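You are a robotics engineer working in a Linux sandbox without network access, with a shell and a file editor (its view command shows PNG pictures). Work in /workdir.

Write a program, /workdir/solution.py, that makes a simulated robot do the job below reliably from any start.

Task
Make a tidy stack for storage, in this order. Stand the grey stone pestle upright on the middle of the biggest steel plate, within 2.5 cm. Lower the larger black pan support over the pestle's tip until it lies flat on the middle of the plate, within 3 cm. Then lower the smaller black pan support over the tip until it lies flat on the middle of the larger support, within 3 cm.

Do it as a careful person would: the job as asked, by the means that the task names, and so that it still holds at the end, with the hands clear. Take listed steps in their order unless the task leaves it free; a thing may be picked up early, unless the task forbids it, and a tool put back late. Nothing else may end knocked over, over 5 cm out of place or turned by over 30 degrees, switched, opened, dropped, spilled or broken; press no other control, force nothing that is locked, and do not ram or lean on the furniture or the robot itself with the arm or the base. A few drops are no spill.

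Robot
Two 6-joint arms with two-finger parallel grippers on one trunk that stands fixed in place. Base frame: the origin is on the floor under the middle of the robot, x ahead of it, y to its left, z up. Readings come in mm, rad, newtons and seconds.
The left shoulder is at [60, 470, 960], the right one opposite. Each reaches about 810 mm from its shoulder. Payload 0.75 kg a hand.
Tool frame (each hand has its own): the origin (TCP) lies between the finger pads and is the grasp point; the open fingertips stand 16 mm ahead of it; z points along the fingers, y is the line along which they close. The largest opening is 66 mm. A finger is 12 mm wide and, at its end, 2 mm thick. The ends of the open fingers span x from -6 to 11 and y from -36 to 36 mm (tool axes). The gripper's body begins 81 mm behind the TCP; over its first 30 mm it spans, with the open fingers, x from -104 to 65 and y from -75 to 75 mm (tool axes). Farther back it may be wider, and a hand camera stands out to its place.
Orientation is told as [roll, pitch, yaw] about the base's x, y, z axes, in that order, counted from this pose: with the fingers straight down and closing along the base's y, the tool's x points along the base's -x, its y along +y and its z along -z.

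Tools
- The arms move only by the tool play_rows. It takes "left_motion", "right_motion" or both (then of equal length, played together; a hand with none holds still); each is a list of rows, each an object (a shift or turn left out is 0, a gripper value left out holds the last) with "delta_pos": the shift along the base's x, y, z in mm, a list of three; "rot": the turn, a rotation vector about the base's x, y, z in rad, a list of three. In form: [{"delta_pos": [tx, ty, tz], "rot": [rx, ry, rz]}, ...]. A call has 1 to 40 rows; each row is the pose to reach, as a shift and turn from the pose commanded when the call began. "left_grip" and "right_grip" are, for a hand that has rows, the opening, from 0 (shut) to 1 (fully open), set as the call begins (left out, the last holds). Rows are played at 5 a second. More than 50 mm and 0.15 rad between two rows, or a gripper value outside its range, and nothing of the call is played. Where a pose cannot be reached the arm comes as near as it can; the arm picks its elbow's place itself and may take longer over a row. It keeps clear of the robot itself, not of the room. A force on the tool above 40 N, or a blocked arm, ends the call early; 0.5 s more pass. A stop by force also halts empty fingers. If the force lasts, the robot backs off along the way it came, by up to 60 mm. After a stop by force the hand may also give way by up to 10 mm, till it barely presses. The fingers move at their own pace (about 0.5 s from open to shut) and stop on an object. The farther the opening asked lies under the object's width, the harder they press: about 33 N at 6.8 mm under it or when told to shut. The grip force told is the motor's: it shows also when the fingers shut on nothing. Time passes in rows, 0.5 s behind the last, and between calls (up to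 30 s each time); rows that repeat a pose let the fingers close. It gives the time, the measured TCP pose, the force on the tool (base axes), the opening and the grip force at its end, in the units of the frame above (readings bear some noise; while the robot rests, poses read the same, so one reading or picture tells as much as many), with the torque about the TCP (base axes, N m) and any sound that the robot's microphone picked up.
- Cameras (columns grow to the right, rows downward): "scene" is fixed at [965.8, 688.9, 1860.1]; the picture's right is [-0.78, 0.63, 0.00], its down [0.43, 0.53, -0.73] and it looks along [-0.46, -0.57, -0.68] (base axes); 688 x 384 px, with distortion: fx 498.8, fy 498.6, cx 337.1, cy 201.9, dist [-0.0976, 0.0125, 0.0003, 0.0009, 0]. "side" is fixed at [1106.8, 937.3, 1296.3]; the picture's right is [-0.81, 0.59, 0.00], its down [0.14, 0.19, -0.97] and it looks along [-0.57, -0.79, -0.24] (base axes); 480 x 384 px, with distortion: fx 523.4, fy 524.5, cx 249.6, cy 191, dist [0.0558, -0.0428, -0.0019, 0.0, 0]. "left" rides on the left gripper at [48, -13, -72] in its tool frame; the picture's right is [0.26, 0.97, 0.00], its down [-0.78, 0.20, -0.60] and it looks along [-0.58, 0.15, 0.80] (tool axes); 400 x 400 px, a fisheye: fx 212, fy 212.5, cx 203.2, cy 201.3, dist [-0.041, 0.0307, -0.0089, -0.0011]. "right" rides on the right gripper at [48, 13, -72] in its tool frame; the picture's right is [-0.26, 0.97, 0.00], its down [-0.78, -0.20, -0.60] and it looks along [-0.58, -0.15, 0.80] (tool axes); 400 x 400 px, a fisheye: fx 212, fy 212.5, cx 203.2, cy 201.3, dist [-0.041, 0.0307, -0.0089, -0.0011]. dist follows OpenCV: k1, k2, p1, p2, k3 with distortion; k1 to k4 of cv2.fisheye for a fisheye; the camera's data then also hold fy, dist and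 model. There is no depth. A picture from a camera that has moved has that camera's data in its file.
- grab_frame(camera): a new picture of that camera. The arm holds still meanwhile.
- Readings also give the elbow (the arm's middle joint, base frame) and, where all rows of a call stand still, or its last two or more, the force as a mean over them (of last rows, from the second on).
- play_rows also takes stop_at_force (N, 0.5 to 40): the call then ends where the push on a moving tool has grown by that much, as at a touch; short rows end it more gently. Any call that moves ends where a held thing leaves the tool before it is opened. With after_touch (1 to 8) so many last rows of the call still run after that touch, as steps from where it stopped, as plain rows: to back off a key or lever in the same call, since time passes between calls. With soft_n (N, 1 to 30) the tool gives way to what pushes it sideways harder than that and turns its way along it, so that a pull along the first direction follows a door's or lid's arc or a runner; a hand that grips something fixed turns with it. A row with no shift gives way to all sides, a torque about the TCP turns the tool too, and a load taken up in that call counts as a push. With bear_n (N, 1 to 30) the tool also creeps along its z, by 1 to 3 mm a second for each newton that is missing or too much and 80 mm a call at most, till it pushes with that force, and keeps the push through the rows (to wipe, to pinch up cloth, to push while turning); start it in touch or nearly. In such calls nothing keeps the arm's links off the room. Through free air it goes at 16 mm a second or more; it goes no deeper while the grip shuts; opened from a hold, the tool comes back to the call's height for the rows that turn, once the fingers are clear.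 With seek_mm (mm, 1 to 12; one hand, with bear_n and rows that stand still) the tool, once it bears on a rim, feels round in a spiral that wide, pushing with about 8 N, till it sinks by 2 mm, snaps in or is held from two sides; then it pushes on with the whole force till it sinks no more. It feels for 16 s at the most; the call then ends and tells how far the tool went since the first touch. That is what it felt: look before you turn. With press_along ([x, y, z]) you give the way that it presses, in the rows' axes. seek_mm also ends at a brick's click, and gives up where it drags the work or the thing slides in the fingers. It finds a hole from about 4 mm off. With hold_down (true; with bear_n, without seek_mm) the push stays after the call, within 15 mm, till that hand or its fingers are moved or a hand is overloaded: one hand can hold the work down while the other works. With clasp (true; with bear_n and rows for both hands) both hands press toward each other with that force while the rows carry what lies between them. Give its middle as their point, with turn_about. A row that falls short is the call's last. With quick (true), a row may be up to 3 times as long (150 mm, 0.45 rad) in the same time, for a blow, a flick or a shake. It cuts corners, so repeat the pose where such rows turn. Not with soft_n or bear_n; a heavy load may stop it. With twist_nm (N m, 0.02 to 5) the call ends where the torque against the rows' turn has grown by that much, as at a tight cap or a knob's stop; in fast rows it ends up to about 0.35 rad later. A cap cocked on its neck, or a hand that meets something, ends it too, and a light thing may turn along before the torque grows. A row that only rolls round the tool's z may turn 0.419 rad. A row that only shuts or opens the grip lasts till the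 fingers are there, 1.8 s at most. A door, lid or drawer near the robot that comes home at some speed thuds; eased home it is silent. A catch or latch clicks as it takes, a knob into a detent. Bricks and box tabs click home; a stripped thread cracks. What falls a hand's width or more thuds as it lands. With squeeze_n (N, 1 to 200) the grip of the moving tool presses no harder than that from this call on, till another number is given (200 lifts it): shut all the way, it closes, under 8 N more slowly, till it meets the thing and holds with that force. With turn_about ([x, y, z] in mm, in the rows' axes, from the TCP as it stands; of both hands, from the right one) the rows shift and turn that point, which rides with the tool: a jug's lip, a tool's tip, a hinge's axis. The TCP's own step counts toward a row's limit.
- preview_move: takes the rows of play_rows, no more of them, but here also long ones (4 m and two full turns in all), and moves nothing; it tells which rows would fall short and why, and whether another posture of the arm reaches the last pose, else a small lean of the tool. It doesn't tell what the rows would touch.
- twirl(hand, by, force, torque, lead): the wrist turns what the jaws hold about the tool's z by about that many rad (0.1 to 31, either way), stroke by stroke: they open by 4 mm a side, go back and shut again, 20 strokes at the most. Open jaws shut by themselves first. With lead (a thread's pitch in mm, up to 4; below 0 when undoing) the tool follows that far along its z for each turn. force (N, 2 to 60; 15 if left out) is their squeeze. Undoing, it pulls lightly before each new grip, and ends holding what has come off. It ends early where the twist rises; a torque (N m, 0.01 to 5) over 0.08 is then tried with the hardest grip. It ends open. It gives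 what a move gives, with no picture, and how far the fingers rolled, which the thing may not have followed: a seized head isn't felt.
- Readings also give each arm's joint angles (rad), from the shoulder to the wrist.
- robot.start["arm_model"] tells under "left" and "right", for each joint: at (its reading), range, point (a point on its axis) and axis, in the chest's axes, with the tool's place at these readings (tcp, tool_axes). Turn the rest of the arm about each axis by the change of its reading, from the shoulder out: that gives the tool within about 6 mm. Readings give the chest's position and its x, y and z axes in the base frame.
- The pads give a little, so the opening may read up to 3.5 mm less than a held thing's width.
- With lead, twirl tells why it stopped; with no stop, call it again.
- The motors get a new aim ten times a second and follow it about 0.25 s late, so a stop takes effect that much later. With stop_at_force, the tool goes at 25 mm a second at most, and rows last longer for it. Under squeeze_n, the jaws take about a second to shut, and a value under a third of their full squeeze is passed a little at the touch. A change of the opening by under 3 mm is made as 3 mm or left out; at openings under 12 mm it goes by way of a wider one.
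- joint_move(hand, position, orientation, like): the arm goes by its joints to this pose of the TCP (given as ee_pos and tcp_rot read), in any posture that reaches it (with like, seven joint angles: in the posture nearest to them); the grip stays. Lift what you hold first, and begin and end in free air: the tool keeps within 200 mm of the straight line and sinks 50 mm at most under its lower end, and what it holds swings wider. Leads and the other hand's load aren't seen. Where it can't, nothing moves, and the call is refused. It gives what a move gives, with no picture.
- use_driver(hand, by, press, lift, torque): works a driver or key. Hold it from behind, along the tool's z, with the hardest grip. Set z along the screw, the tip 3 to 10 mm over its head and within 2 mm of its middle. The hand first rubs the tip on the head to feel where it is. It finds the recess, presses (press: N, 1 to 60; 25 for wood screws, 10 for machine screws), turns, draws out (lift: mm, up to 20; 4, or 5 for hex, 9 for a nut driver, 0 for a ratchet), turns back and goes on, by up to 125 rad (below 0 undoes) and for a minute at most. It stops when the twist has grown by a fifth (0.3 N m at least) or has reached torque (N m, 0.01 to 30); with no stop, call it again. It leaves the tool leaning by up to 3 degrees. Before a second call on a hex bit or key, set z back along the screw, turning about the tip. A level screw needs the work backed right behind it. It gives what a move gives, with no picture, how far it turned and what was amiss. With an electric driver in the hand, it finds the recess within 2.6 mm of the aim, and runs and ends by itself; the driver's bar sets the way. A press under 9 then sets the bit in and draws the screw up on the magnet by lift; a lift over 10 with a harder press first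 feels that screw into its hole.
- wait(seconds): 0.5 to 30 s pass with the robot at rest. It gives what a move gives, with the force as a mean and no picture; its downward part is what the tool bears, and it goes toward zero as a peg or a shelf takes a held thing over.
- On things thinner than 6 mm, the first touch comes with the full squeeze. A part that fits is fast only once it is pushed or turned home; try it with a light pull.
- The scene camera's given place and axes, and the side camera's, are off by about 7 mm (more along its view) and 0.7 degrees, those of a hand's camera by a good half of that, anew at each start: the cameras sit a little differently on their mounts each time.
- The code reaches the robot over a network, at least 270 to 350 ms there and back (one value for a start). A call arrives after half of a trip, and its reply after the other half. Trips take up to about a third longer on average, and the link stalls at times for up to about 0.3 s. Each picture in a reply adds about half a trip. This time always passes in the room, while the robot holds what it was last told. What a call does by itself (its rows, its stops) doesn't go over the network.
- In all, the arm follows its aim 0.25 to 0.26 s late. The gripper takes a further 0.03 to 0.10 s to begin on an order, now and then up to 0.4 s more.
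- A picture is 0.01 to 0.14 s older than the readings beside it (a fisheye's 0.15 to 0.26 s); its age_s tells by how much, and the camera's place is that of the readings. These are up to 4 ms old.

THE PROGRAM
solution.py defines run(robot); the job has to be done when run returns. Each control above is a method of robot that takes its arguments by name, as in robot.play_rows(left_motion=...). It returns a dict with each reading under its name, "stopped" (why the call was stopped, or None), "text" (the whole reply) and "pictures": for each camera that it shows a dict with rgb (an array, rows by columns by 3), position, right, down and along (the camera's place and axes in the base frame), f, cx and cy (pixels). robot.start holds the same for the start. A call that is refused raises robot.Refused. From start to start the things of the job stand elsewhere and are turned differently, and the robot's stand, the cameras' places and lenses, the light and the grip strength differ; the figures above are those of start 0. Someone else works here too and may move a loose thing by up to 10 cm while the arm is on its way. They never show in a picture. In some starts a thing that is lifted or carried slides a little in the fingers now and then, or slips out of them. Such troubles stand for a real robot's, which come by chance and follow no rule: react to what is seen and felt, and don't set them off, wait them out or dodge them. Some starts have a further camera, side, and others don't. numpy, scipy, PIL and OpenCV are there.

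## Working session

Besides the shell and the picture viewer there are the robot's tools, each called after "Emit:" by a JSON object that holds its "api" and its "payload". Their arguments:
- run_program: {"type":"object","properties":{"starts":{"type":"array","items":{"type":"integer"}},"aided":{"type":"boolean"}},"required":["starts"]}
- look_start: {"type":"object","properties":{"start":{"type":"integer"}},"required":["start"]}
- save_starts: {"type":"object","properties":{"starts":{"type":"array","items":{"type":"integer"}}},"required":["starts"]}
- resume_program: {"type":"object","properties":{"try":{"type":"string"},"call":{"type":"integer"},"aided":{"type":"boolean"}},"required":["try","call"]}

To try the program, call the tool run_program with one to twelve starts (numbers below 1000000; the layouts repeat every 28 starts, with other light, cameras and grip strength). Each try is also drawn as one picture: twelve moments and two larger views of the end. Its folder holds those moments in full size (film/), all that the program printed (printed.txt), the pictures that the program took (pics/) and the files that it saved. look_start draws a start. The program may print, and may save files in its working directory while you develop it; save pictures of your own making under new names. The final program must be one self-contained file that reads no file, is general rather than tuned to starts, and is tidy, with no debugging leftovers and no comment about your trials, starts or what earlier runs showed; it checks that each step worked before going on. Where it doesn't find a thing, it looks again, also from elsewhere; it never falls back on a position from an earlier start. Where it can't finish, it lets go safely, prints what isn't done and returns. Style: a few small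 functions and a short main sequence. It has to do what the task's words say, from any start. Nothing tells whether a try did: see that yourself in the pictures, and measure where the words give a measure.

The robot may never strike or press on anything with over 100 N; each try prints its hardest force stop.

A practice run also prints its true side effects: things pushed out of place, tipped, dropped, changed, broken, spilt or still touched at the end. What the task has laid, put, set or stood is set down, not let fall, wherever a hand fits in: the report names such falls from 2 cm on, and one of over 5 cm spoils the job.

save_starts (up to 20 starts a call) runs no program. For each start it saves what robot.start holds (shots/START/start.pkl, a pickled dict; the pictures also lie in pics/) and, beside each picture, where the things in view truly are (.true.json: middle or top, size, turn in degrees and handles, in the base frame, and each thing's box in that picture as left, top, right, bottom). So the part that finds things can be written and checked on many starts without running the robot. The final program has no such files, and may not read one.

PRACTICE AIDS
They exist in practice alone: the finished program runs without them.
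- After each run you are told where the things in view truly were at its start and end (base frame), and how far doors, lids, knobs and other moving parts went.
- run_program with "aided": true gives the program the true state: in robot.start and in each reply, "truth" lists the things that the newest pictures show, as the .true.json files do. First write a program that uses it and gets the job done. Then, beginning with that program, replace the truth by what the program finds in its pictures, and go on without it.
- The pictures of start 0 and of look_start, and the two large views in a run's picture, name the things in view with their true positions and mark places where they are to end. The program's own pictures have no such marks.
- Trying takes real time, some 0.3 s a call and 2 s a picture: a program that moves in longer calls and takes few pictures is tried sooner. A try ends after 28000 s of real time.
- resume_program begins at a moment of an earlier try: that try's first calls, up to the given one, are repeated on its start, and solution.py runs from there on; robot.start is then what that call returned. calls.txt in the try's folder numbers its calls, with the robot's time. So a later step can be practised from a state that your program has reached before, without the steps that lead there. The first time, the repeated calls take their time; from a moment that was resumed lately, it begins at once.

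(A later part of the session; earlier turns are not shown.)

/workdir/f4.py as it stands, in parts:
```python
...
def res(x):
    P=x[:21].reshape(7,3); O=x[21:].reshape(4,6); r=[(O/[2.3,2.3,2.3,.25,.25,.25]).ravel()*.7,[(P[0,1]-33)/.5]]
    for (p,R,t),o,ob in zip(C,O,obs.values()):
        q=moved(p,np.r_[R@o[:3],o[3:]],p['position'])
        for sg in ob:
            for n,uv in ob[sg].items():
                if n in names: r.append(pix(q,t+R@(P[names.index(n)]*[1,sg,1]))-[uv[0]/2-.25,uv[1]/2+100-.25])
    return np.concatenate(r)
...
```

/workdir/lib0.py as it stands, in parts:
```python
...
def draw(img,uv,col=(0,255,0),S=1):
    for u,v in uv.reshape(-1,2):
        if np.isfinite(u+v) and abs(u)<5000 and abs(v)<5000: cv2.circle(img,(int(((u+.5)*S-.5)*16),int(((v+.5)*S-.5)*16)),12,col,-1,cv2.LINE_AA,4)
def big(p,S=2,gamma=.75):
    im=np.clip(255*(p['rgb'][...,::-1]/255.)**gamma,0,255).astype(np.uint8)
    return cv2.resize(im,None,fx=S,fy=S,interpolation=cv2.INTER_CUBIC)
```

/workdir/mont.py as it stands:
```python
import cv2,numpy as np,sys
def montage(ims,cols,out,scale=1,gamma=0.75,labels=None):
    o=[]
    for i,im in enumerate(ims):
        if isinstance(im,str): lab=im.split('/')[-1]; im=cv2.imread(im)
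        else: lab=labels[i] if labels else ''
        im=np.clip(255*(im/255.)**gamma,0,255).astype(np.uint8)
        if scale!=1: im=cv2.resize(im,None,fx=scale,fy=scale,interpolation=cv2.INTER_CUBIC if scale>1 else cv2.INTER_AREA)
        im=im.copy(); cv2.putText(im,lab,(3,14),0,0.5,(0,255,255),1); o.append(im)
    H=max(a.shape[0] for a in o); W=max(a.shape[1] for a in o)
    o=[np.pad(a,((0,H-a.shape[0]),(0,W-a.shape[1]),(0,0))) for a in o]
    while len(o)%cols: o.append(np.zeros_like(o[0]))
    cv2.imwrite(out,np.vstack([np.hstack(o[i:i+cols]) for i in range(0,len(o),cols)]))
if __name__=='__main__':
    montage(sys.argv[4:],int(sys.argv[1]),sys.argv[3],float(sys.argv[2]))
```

```bash
cd /workdir; cat > eng.py <<'E'
import cv2
import numpy as np
from scipy.optimize import least_squares
from scipy.spatial.transform import Rotation

COUNTER = 860.0
UP = np.array([0.0, 0.0, 1.0])
RANDOM = np.random.default_rng(0)


def unit(v):
    return v / (np.linalg.norm(v, axis=-1, keepdims=True) + 1e-9)


def pose(shift=(0, 0, 0), turn=(0, 0, 0)):
    """4x4 poses from shifts (mm) and rotation vectors (degrees)."""
    shift, turn = np.broadcast_arrays(np.array(shift, float), np.array(turn, float))
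    result = np.zeros(shift.shape[:-1] + (4, 4))
    result[..., :3, :3] = Rotation.from_rotvec(turn.copy(), degrees=True).as_matrix()
    result[..., :3, 3], result[..., 3, 3] = shift, 1
    return result


def nudge(frame, change):
    """The frame shifted by change[:3] and turned in place by change[3:]."""
    moved = pose(turn=change[..., 3:]) @ frame
    moved[..., :3, 3] = frame[..., :3, 3] + change[..., :3]
    return moved


def carry(frame, points):
    return points @ np.swapaxes(frame[..., :3, :3], -1, -2) + frame[..., None, :3, 3]


def along(corners, count):
    """Evenly spaced points on a polyline."""
    corners = np.array(corners, float)
    run = np.r_[0, np.cumsum(np.linalg.norm(np.diff(corners, axis=0), axis=1))]
    spots = (np.arange(count) + 0.5) * run[-1] / count
    return np.stack([np.interp(spots, run, column) for column in corners.T], -1)


def level(degrees):
    angle = np.radians(degrees)
    return np.stack([np.cos(angle), np.sin(angle), 0 * angle], -1)


class View:
    def __init__(self, picture):
        self.lens = picture
        axes = Rotation.from_matrix(np.array([picture["right"], picture["down"], picture["along"]]).T)
        self.pose = pose(picture["position"], axes.as_rotvec(degrees=True))
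        self.tone = np.log(picture["rgb"].astype(np.float32) + 10)
        self.layers = {}
        self.clear = (cv2.blur(picture["rgb"].max(2), (9, 9)) > -1).astype(np.float32)

    def pixels(self, points):
        x, y, z = np.moveaxis(points.astype(np.float32), -1, 0)
        lens, k = self.lens, [float(v) for v in self.lens["dist"]]
        if lens["model"] == "fisheye":
            r = np.hypot(x, y) + 1e-6
            t = np.minimum(np.arctan2(r, z), 1.5)
            q = t * t
            scale = t * (1 + q * (k[0] + q * (k[1] + q * (k[2] + q * k[3])))) / r
            u, v = x * scale, y * scale
        else:
            x, y = x / np.maximum(z, 1), y / np.maximum(z, 1)
            q = np.minimum(x * x + y * y, 1.5)
            scale = 1 + q * (k[0] + q * (k[1] + q * k[4])) + 2 * k[2] * y + 2 * k[3] * x
            u, v = x * scale + k[3] * q, y * scale + k[2] * q
        return np.stack([lens["f"] * u + lens["cx"], lens["fy"] * v + lens["cy"]], -1).astype(np.float32)

    def layer(self, blur):
        if blur not in self.layers:
            self.layers[blur] = cv2.GaussianBlur(self.tone, (0, 0), blur)
        return self.layers[blur]

    def match(self, shape, frames, gap):
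        local = np.linalg.inv(self.pose) @ frames
        eye = np.linalg.inv(local)[:, None, :3, 3]
        points, normals = shape.outline(eye)
        edge = self.pixels(carry(local, points))
        step = gap * unit(self.pixels(carry(local, points + normals)) - edge)
        image = self.layer(0.5 * gap)
        inner, outer = read(image, edge - step), read(image, edge + step)
        return shape.evidence(inner, outer, read(self.clear, edge))


def read(image, pixels):
    return cv2.remap(image, pixels, None, cv2.INTER_LINEAR)


def soft(v, scale=0.15):
    return v / (np.abs(v) + scale)


class Smooth:
    def evidence(self, inner, outer, seen):
        own = (np.roll(inner, 1, 1) + np.roll(inner, -1, 1)) / 2
        gain = soft(np.abs(outer - own).mean(-1)) - soft(np.abs(inner - own).mean(-1))
        return (gain * seen).mean(1)


class Support:
    def __init__(self, radius, hole, zr=8., wr=3., wp=3.5, zt=33., lean=3., zb=23., rb=7., foot=0.):
        self.radius, self.hole = radius, hole
        corners = radius * level(22.5 * np.arange(17)) + zr * UP
        wires = [(along(corners, 48), wr)]
        for a in (0, 90, 180, 270):
            side = [(radius + foot, 0), (radius + lean, zb), (radius + lean - 0.3 * (lean + rb), zt - .3 * (zt - zb)), (radius - rb, zt), (hole, zt)]
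            wires.append((along([r * level(a) + z * UP for r, z in side], 14), wp))
        self.core = np.vstack([w for w, _ in wires])
        self.tangent = unit(np.vstack([np.gradient(w, axis=0) for w, _ in wires]))
        self.half = np.concatenate([[h] * len(w) for w, h in wires])[:, None]

    def outline(self, eye):
        side = unit(np.cross(self.tangent, self.core - eye))
        return np.hstack([self.core + self.half * side, self.core - self.half * side]), np.hstack([side, -side])

    def evidence(self, inner, outer, seen):
        a, b = np.split(soft((outer - inner).mean(-1), 0.3) * seen, 2, 1)
        return ((a + b) / 4 + np.minimum(a, b) / 2).mean(1)


class Pestle(Smooth):
    def __init__(self, profile=((12, 0), (18, 5), (21, 14), (17, 70), (13, 120), (15.5, 143), (9, 152))):
        self.profile = np.array(profile, float)

    def outline(self, eye):
        r, z = self.profile.T
        heights = np.linspace(20, 138, 24)[:, None]
        side = unit(np.cross(UP, -eye))
        flank = np.interp(heights, z, r) * side
        points, normals = [], []
        for sign, end, part in ((1, 146, z > 135), (-1, 8, z < 20)):
            points.append((heights * UP + sign * flank)[:, ::sign])
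            normals.append(sign * side + 0 * flank)
            angle = np.linspace(0, np.pi, 10)[:, None]
            n = sign * (np.cos(angle) * side + np.sin(angle) * unit(np.cross(end * UP - eye, side)))
            flat = unit(n * [1, 1, 0])
            k = np.argmax((n * flat).sum(-1, keepdims=True) * r[part] + n[..., 2:] * z[part], -1)[..., None]
            points.append(r[part][k] * flat + z[part][k] * UP)
            normals.append(n)
        return np.hstack(points), np.hstack(normals)


class Plate(Smooth):
    def __init__(self, radius=135., height=24.):
        self.radius, self.height = radius, height

    def outline(self, eye):
        out = level(np.arange(0, 360, 3.0))
        return self.radius * out + self.height * UP, out


class Fingers(Smooth):
    def __init__(self, lines, opening=66):
        P, N = [], []
        for sign in (1, -1):
            for a, b, n, count in lines:
                P.append((along([a, b], count) + [0, opening / 2 - 33, 0]) * [1, sign, 1]); N.append(np.tile(np.array(n, float) * [1, sign, 1], (count, 1)))
        self.P, self.N = np.vstack(P), np.vstack(N)

    def outline(self, eye):
        return self.P, self.N


def climb(score, start, spread, rounds=14, size=150):
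    mean, cover = np.array(start, float), np.diag(np.square(np.array(spread, float)))
    for _ in range(rounds):
        tries = RANDOM.multivariate_normal(mean, cover, size)
        best = tries[np.argsort(-score(tries))[:size // 8]]
        cover = 0.4 * cover + 0.6 * (best - mean).T @ (best - mean) / len(best)
        mean = best.mean(0)
    return mean


def fit(views, shape, guess, spread, gaps=(3, 1.2), pull=0.003):
    spread = np.array(spread, float)
    change = np.zeros(6)
    for gap, share in zip(gaps, (1, .4, .2)):
        def score(c):
            return np.mean([v.match(shape, nudge(guess, c), gap) for v in views], 0) - pull * np.square(c / (spread + 1e-6)).sum(1)
        change = climb(score, change, spread * share)
    return nudge(guess, change), float(score(change[None])[0])
E
cat > dev.py <<'E'
import pickle,json,glob,cv2,numpy as np
from mont import montage
from lib0 import draw,big
from scipy.spatial.transform import Rotation
np.set_printoptions(suppress=True,linewidth=200)
def start(s): return pickle.load(open(f'/workdir/shots/{s}/start.pkl','rb'))
def truth(s):
    T={}
    for f in glob.glob(f'/workdir/shots/{s}/pics/*.true.json'):
        for t in json.load(open(f))['things']: T[t['name']]=t
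    return T
def tool(d,h):
    T=np.eye(4); T[:3,:3]=Rotation.from_euler('xyz',d[h+'_tcp_rot']).as_matrix()@np.diag([-1,1,-1]); T[:3,3]=d[h+'_ee_pos']; return T
def overlay(im,view,shape,frame,col=(0,255,0),S=2):
    loc=np.linalg.inv(view.pose)@frame; eye=np.linalg.inv(loc)[None,None,:3,3]
    P=shape.outline(eye)[0].reshape(-1,3); draw(im,view.pixels(P@loc[:3,:3].T+loc[:3,3]),col,S); return im
E
cat > f5.py <<'E'
from eng import *; from dev import *
def lines(q):
    q=q.reshape(-1,3)
    return [(q[0],q[1],(-1,0,0),20),(q[2],q[3],(1,0.5,0),14),(q[4],q[5],(1,0,0),12)]
q0=np.array([[-20,38.5,-46],[-4,32.5,14],[6,34,14],[20,44,-28],[0,33.6,-7],[-17,38.5,-49]],float).ravel()
D=[]
for s in range(24):
    d=start(s)
    for h in('left','right'):
        v=View(d['pictures'][h]); v.pose=np.linalg.inv(tool(d,h))@v.pose; D.append(v)
q=q0.copy()
for it in range(3):
    F=[fit([v],Fingers(lines(q)),np.eye(4),[3,3,3,.1,.1,.1],gaps=(5,2.5,1.2)) for v in D]
    O=np.array([f[0][:3,3] for f in F]); print(O.mean(0).round(1),O.std(0).round(1),np.round(sorted(f[1] for f in F),2)[::6])
    m=O.mean(0); q=(q.reshape(-1,3)+m*[1,0,1]).ravel()
    for f in F: f[0][:3,3]-=m*[1,0,1]
    if it==2: break
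    sp=np.tile([2,2,0.01],6)
    def sc(Q): return np.array([np.mean([v.match(Fingers(lines(x)),f[0][None],2.5-it)[0] for v,f in zip(D[it::2],F[it::2])]) for x in Q])
    q=climb(sc,q,sp,rounds=12,size=80); print(q.reshape(-1,3).round(1))
print(q.reshape(-1,3).round(1))
montage([overlay(big(v.lens,1.5),v,Fingers(lines(q)),f[0],S=1.5)[150:] for v,f in list(zip(D,F))[:9]],3,'v/a.png',1,1)
E
time python3 f5.py
```

```text
[ 2.8 -1.2 -2.5] [3.3 2.4 4.1] [0.08 0.2  0.21 0.21 0.22 0.24 0.25 0.26]
[[-17.5  36.6 -48.5]
 [ -0.7  33.3  11.5]
 [ 10.1  35.   11.5]
 [ 21.5  44.2 -30.5]
 [  2.8  33.8  -9.5]
 [-12.1  38.  -51.5]]
[-0.1 -0.6  0. ] [3.4 2.5 4.3] [0.25 0.31 0.34 0.37 0.37 0.39 0.4  0.42]
[[-18.1  36.7 -48.5]
 [  0.   32.8  11.5]
 [ 10.5  33.9  11.6]
 [ 20.5  46.7 -30.5]
 [  3.   34.1  -9.5]
 [-11.9  38.2 -51.4]]
[-0.  -0.6 -0. ] [3.3 2.4 4.2] [0.31 0.34 0.37 0.4  0.41 0.43 0.44 0.46]
[[-18.1  36.7 -48.5]
 [ -0.   32.8  11.5]
 [ 10.5  33.9  11.6]
 [ 20.4  46.7 -30.5]
 [  3.   34.1  -9.5]
 [-11.9  38.2 -51.4]]
real	0m31.717s
user	0m30.760s
sys	0m0.718s
```

View /workdir/v/a.png

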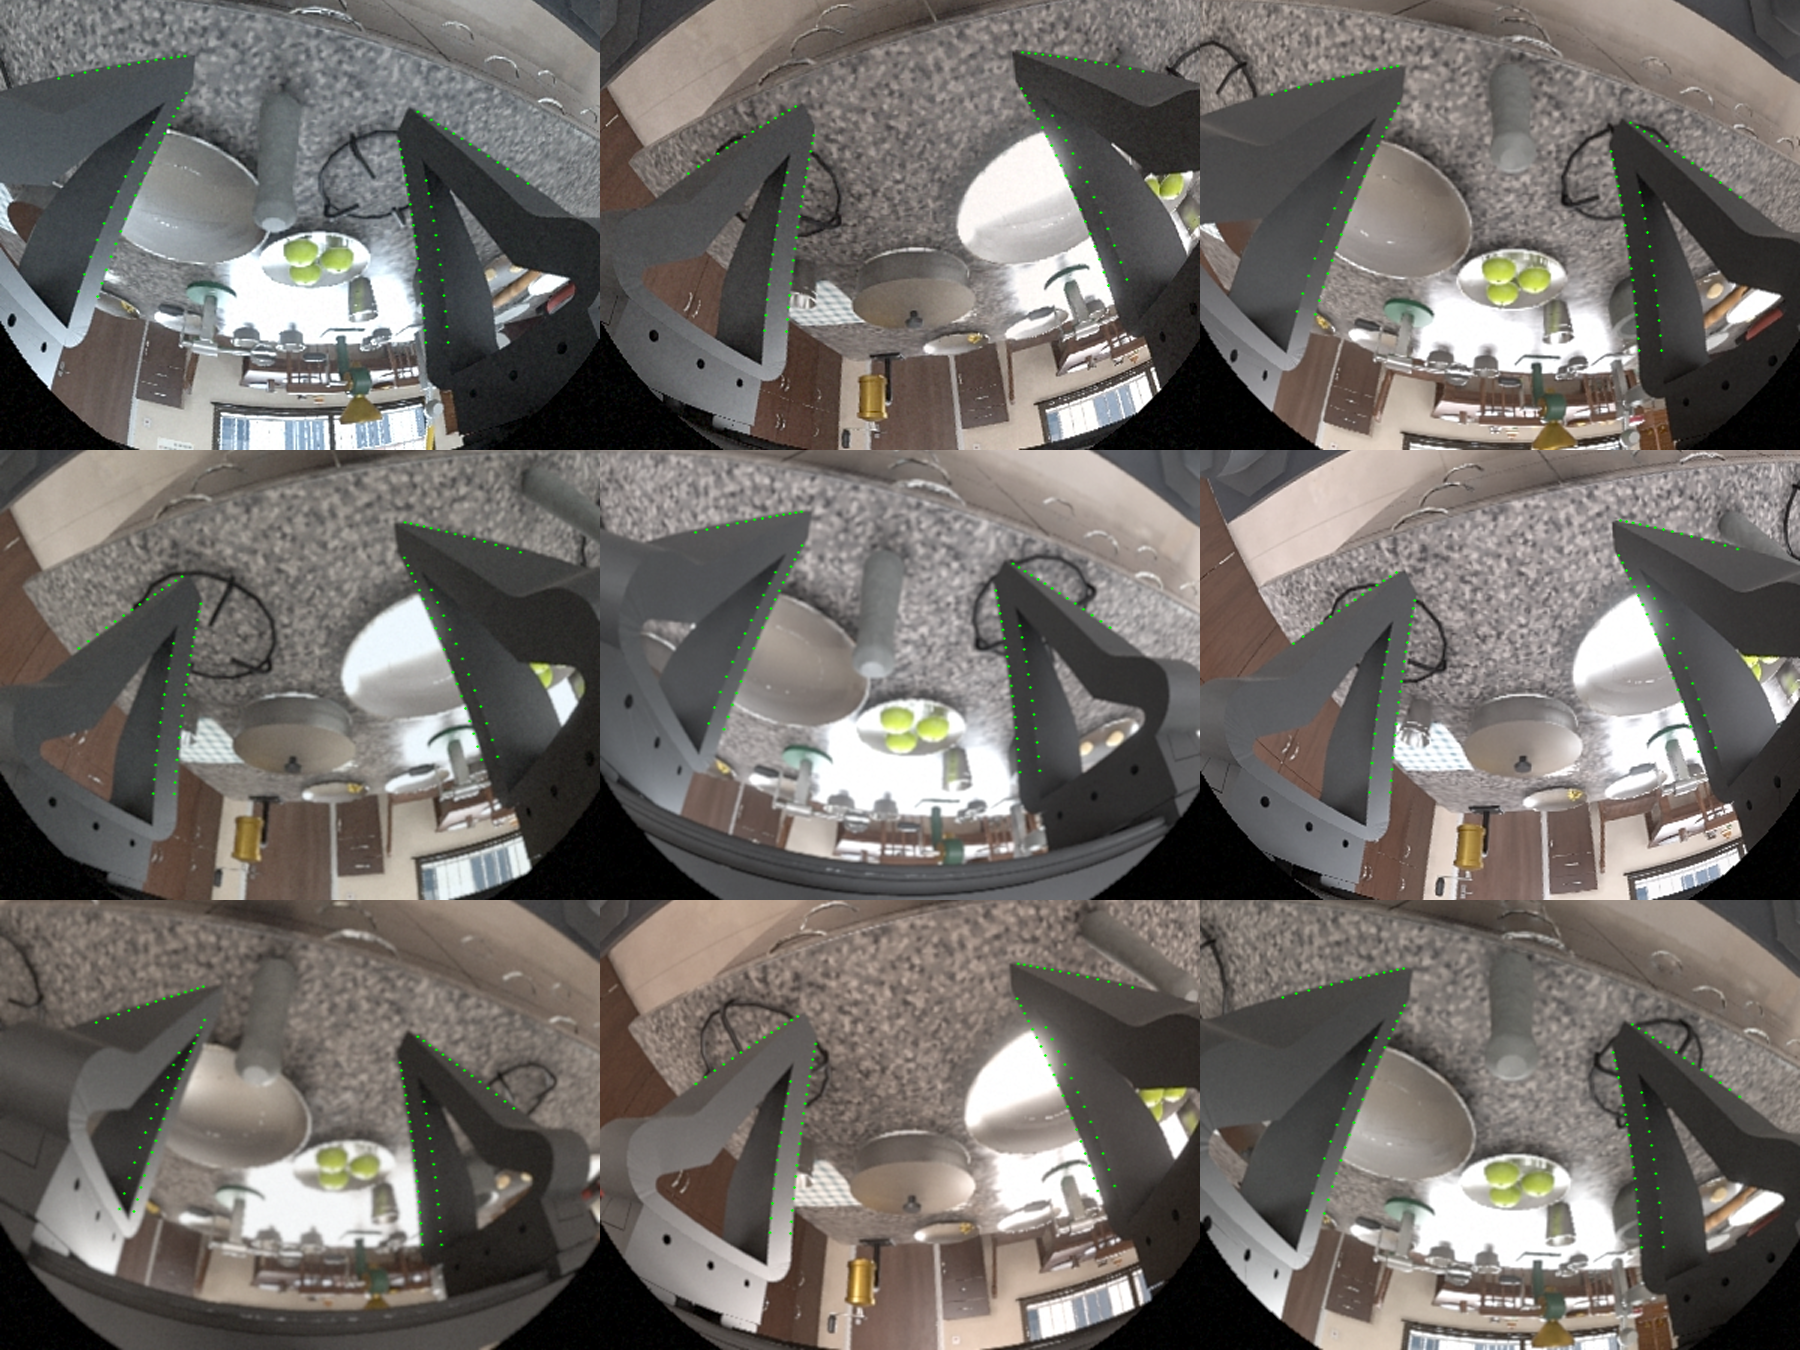

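```bash
cd /workdir; cat > cal4.py <<'E'
from eng import *; from dev import *
V={k:View(p) for k,p in pickle.load(open('V.pkl','rb')).items()}
for name,tags,R,h,c,yaw in(('big',['big0','big1','big2','big3','big4','big5','r1'],90,38,[425,-334,860],45),('small',['l0','small0','small1','small2','l1','pes0','pes1','pes2'],75,32,[461,263,860],48)):
    vs=[V[t] for t in tags]; q=np.array([R,h,8,3,3.5,33,3,23,7,0.])
    F=[fit(vs,Support(*q),pose(c,[0,0,yaw]),[4,4,2,.01,.01,2])[0]]*len(vs)
    for it in range(3):
        r=[fit([v],Support(*q),f,[1.5,1.5,1.5,.5,.5,.5],gaps=(2,1)) for v,f in zip(vs,F)]; F=[a[0] for a in r]
        print(np.round([a[1] for a in r],2))
        q=climb(lambda Q:np.array([np.mean([v.match(Support(*x),f[None],1.)[0] for v,f in zip(vs,F)]) for x in Q]),q,[.001,.001,1.5,.5,.5,.001,1,1,1,1],rounds=10,size=64); print(name,q.round(1))
    print(np.array([np.r_[f[:3,3],Rotation.from_matrix(f[:3,:3]).as_rotvec(degrees=True)] for f in F]).round(1))
    montage([overlay(big(v.lens,2),v,Support(*q),f,S=2)[:520] for v,f in list(zip(vs,F))[:6]],2,f'v/{name}.png',1,1)
E
time python3 cal4.py
```

```text
[0.37 0.28 0.43 0.49 0.34 0.32 0.48]
big [90.  38.   8.4  3.   3.4 33.   4.4 18.5  6.4 -0.1]
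[0.37 0.29 0.45 0.51 0.38 0.34 0.5 ]
big [90.  38.   8.6  3.   3.4 33.   4.7 17.3  6.3 -0.4]
[0.37 0.3  0.45 0.52 0.38 0.34 0.51]
big [90.  38.   8.6  3.   3.4 33.   4.8 17.2  6.2 -0.3]
[[ 421.  -335.3  859.9    0.4   -0.3   44.5]
 [ 420.9 -335.   859.5    0.2   -0.1   45.1]
 [ 421.4 -335.1  859.3    0.1    0.2   44.7]
 [ 421.4 -334.3  859.4   -0.1   -0.    44.4]
 [ 421.3 -332.6  859.1    0.3    0.6   44. ]
 [ 421.4 -335.6  859.6    0.2    0.3   44.7]
 [ 422.3 -335.3  857.8   -0.5   -0.    44.6]]
[0.56 0.43 0.35 0.45 0.45 0.56 0.39 0.33]
small [75.  32.   8.4  2.9  3.2 33.   4.2 22.6  8.   0.1]
[0.58 0.45 0.38 0.48 0.5  0.58 0.42 0.36]
small [75.  32.   8.5  3.   3.1 33.   4.3 22.6  7.6  0.4]
[0.58 0.45 0.38 0.48 0.51 0.58 0.42 0.36]
small [75.  32.   8.6  3.   3.1 33.   4.4 22.6  7.7  0.4]
[[461.9 258.7 858.4  -0.   -0.5  47.1]
 [461.6 258.8 859.7  -0.2  -0.4  47.1]
 [461.9 257.8 858.8  -0.3   0.   46.6]
 [461.6 258.4 859.5   0.1   0.2  46.9]
 [462.2 258.2 858.8  -0.4   0.6  47.3]
 [461.7 259.1 858.6   0.1   0.6  47.1]
 [463.1 259.1 858.7   0.   -0.2  47.5]
 [460.7 259.7 859.8   0.1   0.3  47.2]]
real	0m22.532s
user	0m22.513s
sys	0m0.174s
```

View /workdir/v/big.png

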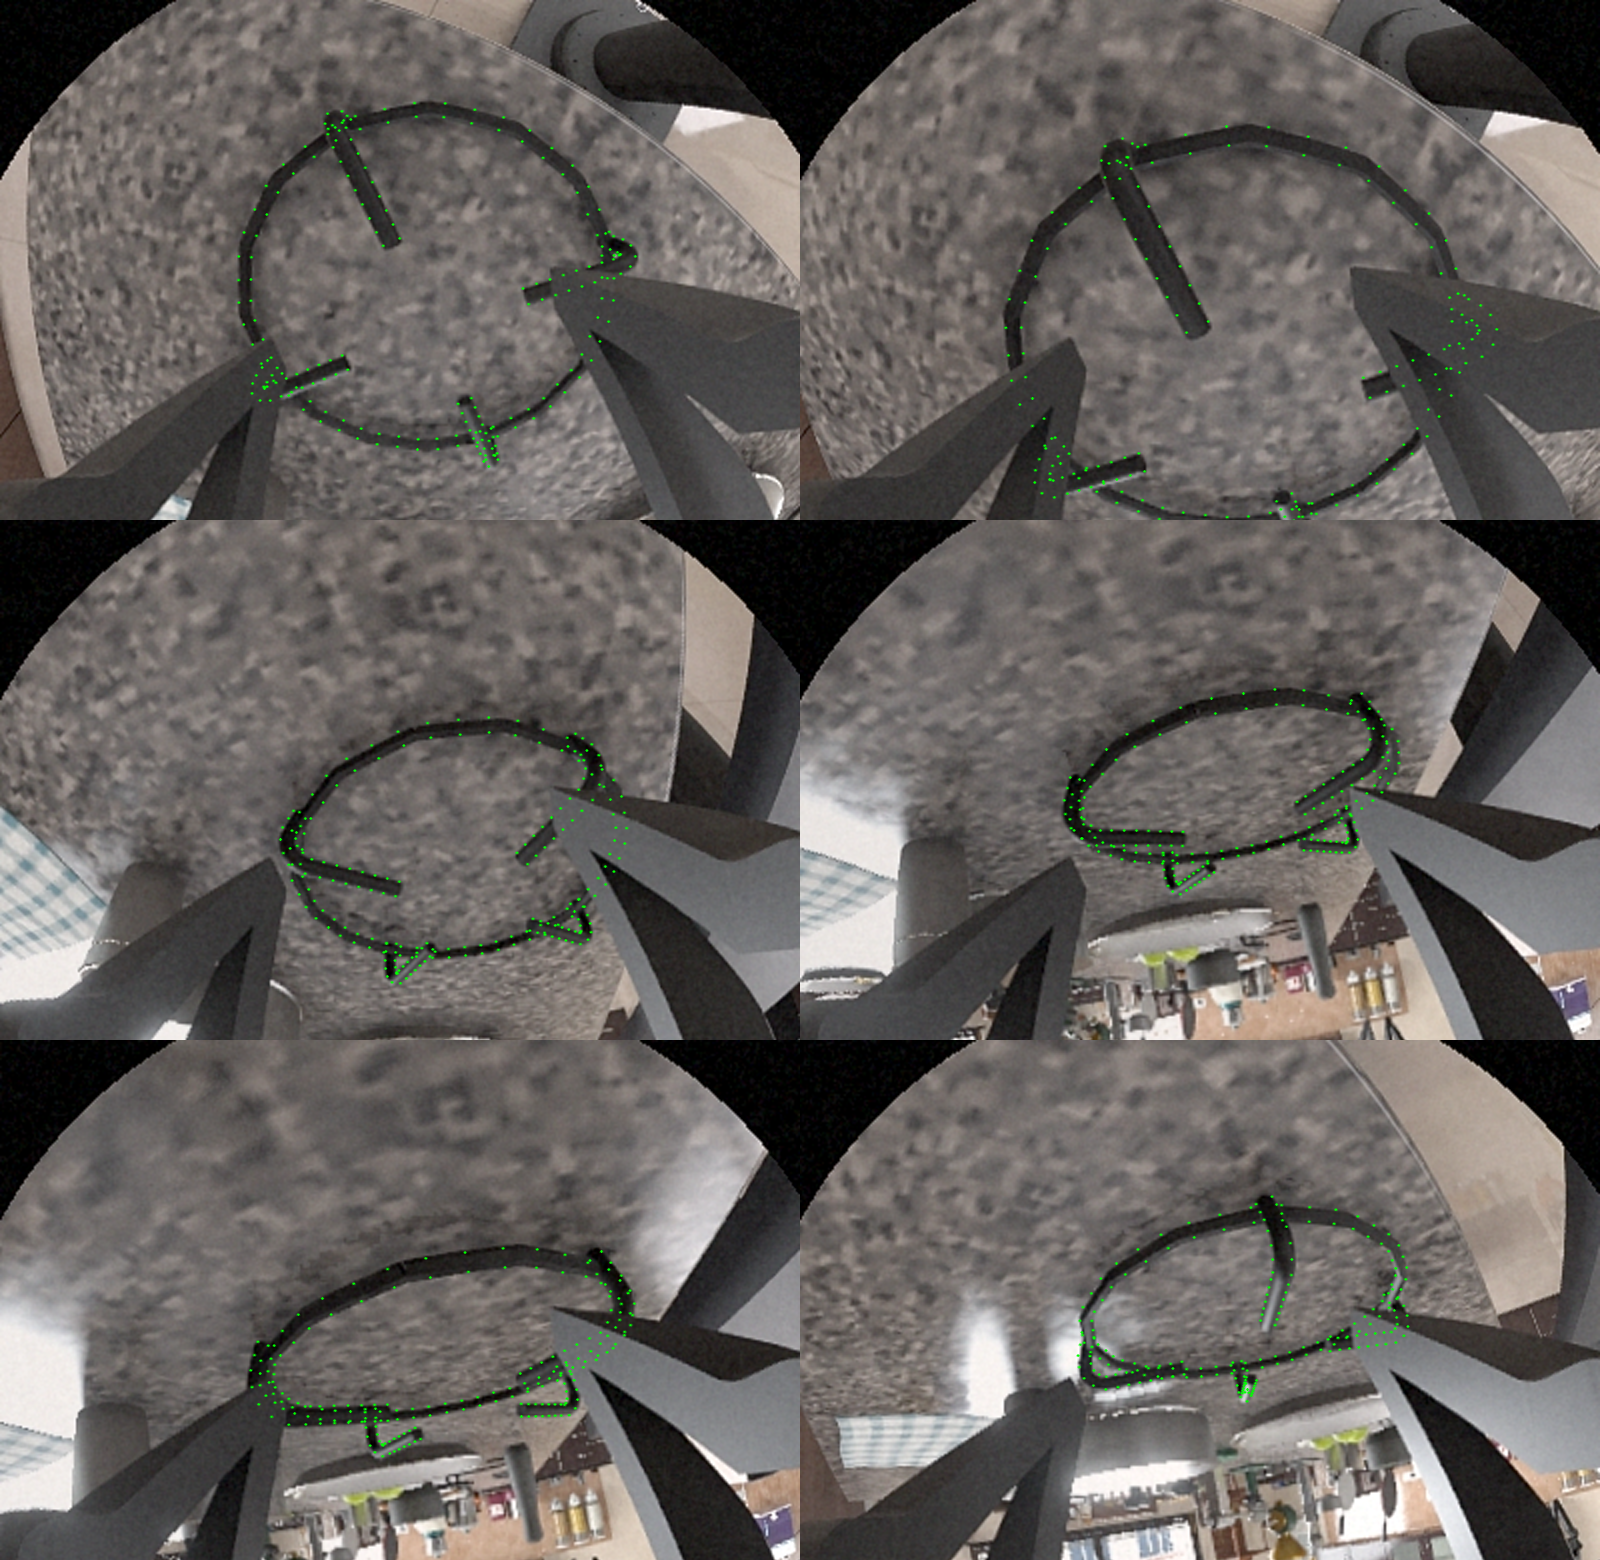

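```bash
cd /workdir; cat > cal5.py <<'E'
from eng import *; from dev import *
V={k:View(p) for k,p in pickle.load(open('V.pkl','rb')).items()}
tags=['pes0','pes1','pes2','small2','big2','l0']; vs=[V[t] for t in tags]
q=np.array(((12, 0), (18, 5), (21, 14), (17, 70), (13, 120), (15.5, 143), (9, 152)),float).ravel()
mk=lambda q:Pestle(q.reshape(-1,2))
F=[pose([392,120,860])]*len(vs)
for it in range(3):
    r=[fit([v],mk(q),f,[3,3,1,.3,.3,.01],gaps=(2.5,1.2)) for v,f in zip(vs,F)]; F=[a[0] for a in r]
    print(np.round([a[1] for a in r],2), np.array([f[:3,3] for f in F]).round(1).tolist())
    q=climb(lambda Q:np.array([np.mean([v.match(mk(x),f[None],1.)[0] for v,f in zip(vs,F)]) for x in Q]),q,[2,.001,1,1,.001,1,.5,.001,.5,2,.5,1,1,.001],rounds=10,size=64); print(q.round(1))
ims=[overlay(big(v.lens,1.5),v,mk(q),f,S=1.5)[:450] for v,f in list(zip(vs,F))]
for v,im in zip(vs,ims):
    f,s=fit([v],Plate(),pose([568,8,860]),[4,4,1,.3,.3,.01]); print(f[:3,3].round(1),round(s,2)); overlay(im,v,Plate(),f,(0,0,255),1.5)
montage(ims,3,'v/a.png',1,1)
E
time python3 cal5.py
cat > g1.py <<'E'
from eng import *; from dev import *
import time
def search(view,shape,n=6):
    x,y=np.mgrid[270:800:6,-620:700:6].reshape(2,-1)
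    fr=pose(np.c_[x,y,0*x+COUNTER],np.outer(RANDOM.uniform(0,90,len(x)),UP))
    s=np.concatenate([view.match(shape,f,2.) for f in np.array_split(fr,20)]); out=[]
    for _ in range(n):
        k=np.argmax(s); s[np.hypot(x-x[k],y-y[k])<25]=-1
        out.append(fit([view],shape,fr[k],[4,4,2,.01,.01,25],gaps=(2,1.),pull=.001))
    return sorted(out,key=lambda r:-r[1])
shapes={'stone pestle':Pestle(),'steel dinner plate':Plate(),'middle pan support':Support(90,38,8.5,3,3.3,33,4.4,21,7),'near pan support':Support(75,32,8.5,3,3.3,33,4.4,22,7)}
t0=time.time()
for s in range(40):
    v=View(start(s)['pictures']['scene']); T=truth(s); o=f'{s:2d}'
    for n,sh in shapes.items():
        r=search(v,sh); e=[np.linalg.norm(f[:2,3]-T[n]['centre'][:2]) for f,_ in r]
        o+=f" | {e[0]:4.0f} {r[0][1]:.2f} other {max([sc for (f,sc),ee in zip(r,e) if ee>45]+[0]):.2f}"+('!!' if e[0]>40 else '  ')
    print(o)
print(time.time()-t0)
E
python3 g1.py
```

```text
[0.39 0.44 0.46 0.45 0.46 0.29] [[394.5, 117.6, 859.6], [395.5, 117.2, 860.5], [394.1, 118.0, 859.9], [391.4, 115.2, 859.4], [391.4, 121.1, 860.0], [394.4, 117.6, 859.9]]
[ 10.6   0.   14.4   3.3  21.   14.6  17.1  70.   12.5 118.   15.7 138.2   6.  152. ]
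[0.41 0.49 0.48 0.47 0.51 0.32] [[395.5, 117.0, 859.3], [395.2, 117.4, 860.6], [394.0, 118.1, 860.4], [391.7, 116.3, 860.0], [391.3, 121.6, 860.1], [394.4, 117.3, 859.4]]
[ 10.9  -0.   14.2   3.1  21.   14.7  16.9  70.   12.5 118.7  15.6 138.4   5.5 152. ]
[0.41 0.49 0.48 0.48 0.51 0.34] [[395.5, 117.2, 859.4], [394.8, 117.7, 860.8], [393.7, 118.3, 860.4], [392.3, 117.9, 859.8], [391.5, 121.8, 860.1], [395.4, 117.1, 858.3]]
[ 10.7  -0.   14.    3.   21.   15.   16.8  70.   12.4 118.8  15.4 138.4   5.5 152. ]
[567.5   7.9 859. ] 0.35
[566.3   8.5 858.9] 0.29
[564.9   8.7 859.5] 0.27
[566.2   8.5 859.2] 0.28
[565.7   8.6 858.2] 0.4
[566.9   9.1 859.4] 0.3
 0 |    7 0.39 other 0.34   |    5 0.58 other 0.24   |   10 0.50 other 0.06   |    5 0.54 other 0.11  
 1 |    6 0.55 other 0.33   |    9 0.46 other 0.26   |   11 0.64 other 0.15   |    3 0.60 other 0.16  
 2 |    3 0.48 other 0.42   |    3 0.52 other 0.23   |    4 0.62 other 0.11   |    3 0.55 other 0.10  
 3 |   16 0.48 other 0.32   |   11 0.52 other 0.20   |    8 0.53 other 0.12   |   16 0.53 other 0.13  
 4 |   11 0.57 other 0.33   |   13 0.50 other 0.21   |   17 0.48 other 0.09   |   11 0.54 other 0.09  
 5 |    4 0.48 other 0.34   |    4 0.55 other 0.26   |    8 0.47 other 0.08   |    1 0.42 other 0.10  
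 6 |   19 0.61 other 0.39   |   10 0.48 other 0.20   |    9 0.48 other 0.10   |   22 0.53 other 0.12  
 7 |    2 0.53 other 0.45   |    3 0.57 other 0.13   |    5 0.59 other 0.09   |    6 0.62 other 0.07  
 8 |   16 0.50 other 0.26   |   15 0.49 other 0.21   |   20 0.55 other 0.12   |    7 0.58 other 0.11  
 9 |    9 0.63 other 0.37   |    8 0.51 other 0.23   |   13 0.53 other 0.08   |    7 0.65 other 0.09  
10 |   17 0.49 other 0.36   |   17 0.53 other 0.17   |   13 0.56 other 0.15   |   24 0.70 other 0.12  
11 |   29 0.48 other 0.37   |   15 0.45 other 0.29   |   12 0.51 other 0.09   |   27 0.50 other 0.12  
12 |   13 0.44 other 0.35   |    5 0.50 other 0.15   |    7 0.59 other 0.05   |   12 0.61 other 0.09  
13 |   48 0.52 other 0.52!! |   41 0.36 other 0.36!! |   58 0.30 other 0.30!! |   29 0.47 other 0.08  
14 |   10 0.50 other 0.41   |    8 0.57 other 0.20   |    7 0.58 other 0.04   |   13 0.57 other 0.13  
15 |   26 0.54 other 0.43   |   15 0.50 other 0.20   |   11 0.57 other 0.14   |   25 0.64 other 0.13  
16 |   12 0.51 other 0.36   |   11 0.51 other 0.28   |    9 0.55 other 0.07   |   15 0.54 other 0.10  
17 |    2 0.52 other 0.33   |    6 0.55 other 0.23   |    6 0.59 other 0.09   |    4 0.55 other 0.09  
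18 |   26 0.49 other 0.36   |   28 0.54 other 0.17   |   29 0.56 other 0.12   |   33 0.59 other 0.12  
19 |   16 0.56 other 0.38   |   18 0.55 other 0.18   |   22 0.51 other 0.10   |   15 0.54 other 0.08  
20 |   18 0.52 other 0.35   |   10 0.57 other 0.19   |    8 0.55 other 0.05   |  645 0.10 other 0.10!!
21 |   19 0.55 other 0.31   |   17 0.54 other 0.21   |   20 0.61 other 0.09   |   18 0.42 other 0.10  
22 |   11 0.53 other 0.31   |    6 0.53 other 0.20   |   10 0.58 other 0.06   |   12 0.57 other 0.07  
23 |   14 0.49 other 0.40   |   14 0.54 other 0.23   |   14 0.55 other 0.05   |   16 0.59 other 0.11  
24 |   14 0.48 other 0.31   |   11 0.56 other 0.22   |   13 0.53 other 0.13   |   10 0.59 other 0.15  
25 |   19 0.42 other 0.35   |   22 0.53 other 0.22   |   21 0.52 other 0.10   |   19 0.51 other 0.09  
26 |   15 0.52 other 0.42   |    7 0.50 other 0.20   |    7 0.53 other 0.12   |   15 0.58 other 0.08  
27 |    5 0.46 other 0.29   |    7 0.42 other 0.14   |    9 0.46 other 0.08   |    5 0.55 other 0.06  
28 |   10 0.54 other 0.30   |    6 0.51 other 0.20   |    9 0.60 other 0.10   |    8 0.66 other 0.06  
29 |   51 0.54 other 0.54!! |   31 0.48 other 0.26   |   26 0.60 other 0.06   |   38 0.57 other 0.15  
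30 |   34 0.58 other 0.37   |   22 0.49 other 0.29   |   18 0.51 other 0.10   |  901 0.04 other 0.04!!
31 |   18 0.58 other 0.40   |   19 0.57 other 0.18   |   23 0.53 other 0.05   |   16 0.55 other 0.13  
32 |    5 0.59 other 0.34   |    5 0.52 other 0.19   |    8 0.52 other 0.10   |    5 0.53 other 0.10  
33 |    7 0.47 other 0.34   |    7 0.54 other 0.26   |    5 0.59 other 0.12   |    8 0.26 other 0.13  
34 |   18 0.47 other 0.39   |   22 0.60 other 0.27   |   19 0.62 other 0.12   |   21 0.58 other 0.12  
35 |   25 0.55 other 0.34   |   14 0.50 other 0.19   |   17 0.58 other 0.14   |   22 0.59 other 0.11  
36 |    7 0.47 other 0.46   |   12 0.62 other 0.32   |   13 0.37 other 0.13   |   10 0.56 other 0.07  
37 |   26 0.46 other 0.32   |   22 0.50 other 0.26   |   28 0.56 other 0.10   |   20 0.57 other 0.09  
38 |   25 0.53 other 0.43   |   15 0.52 other 0.29   |    5 0.47 other 0.08   |   23 0.41 other 0.13  
39 |   18 0.50 other 0.37   |    7 0.53 other 0.19   |   14 0.27 other 0.08   |   10 0.55 other 0.07  
136.90489530563354
real	0m6.154s
user	0m6.148s
sys	0m0.145s
```

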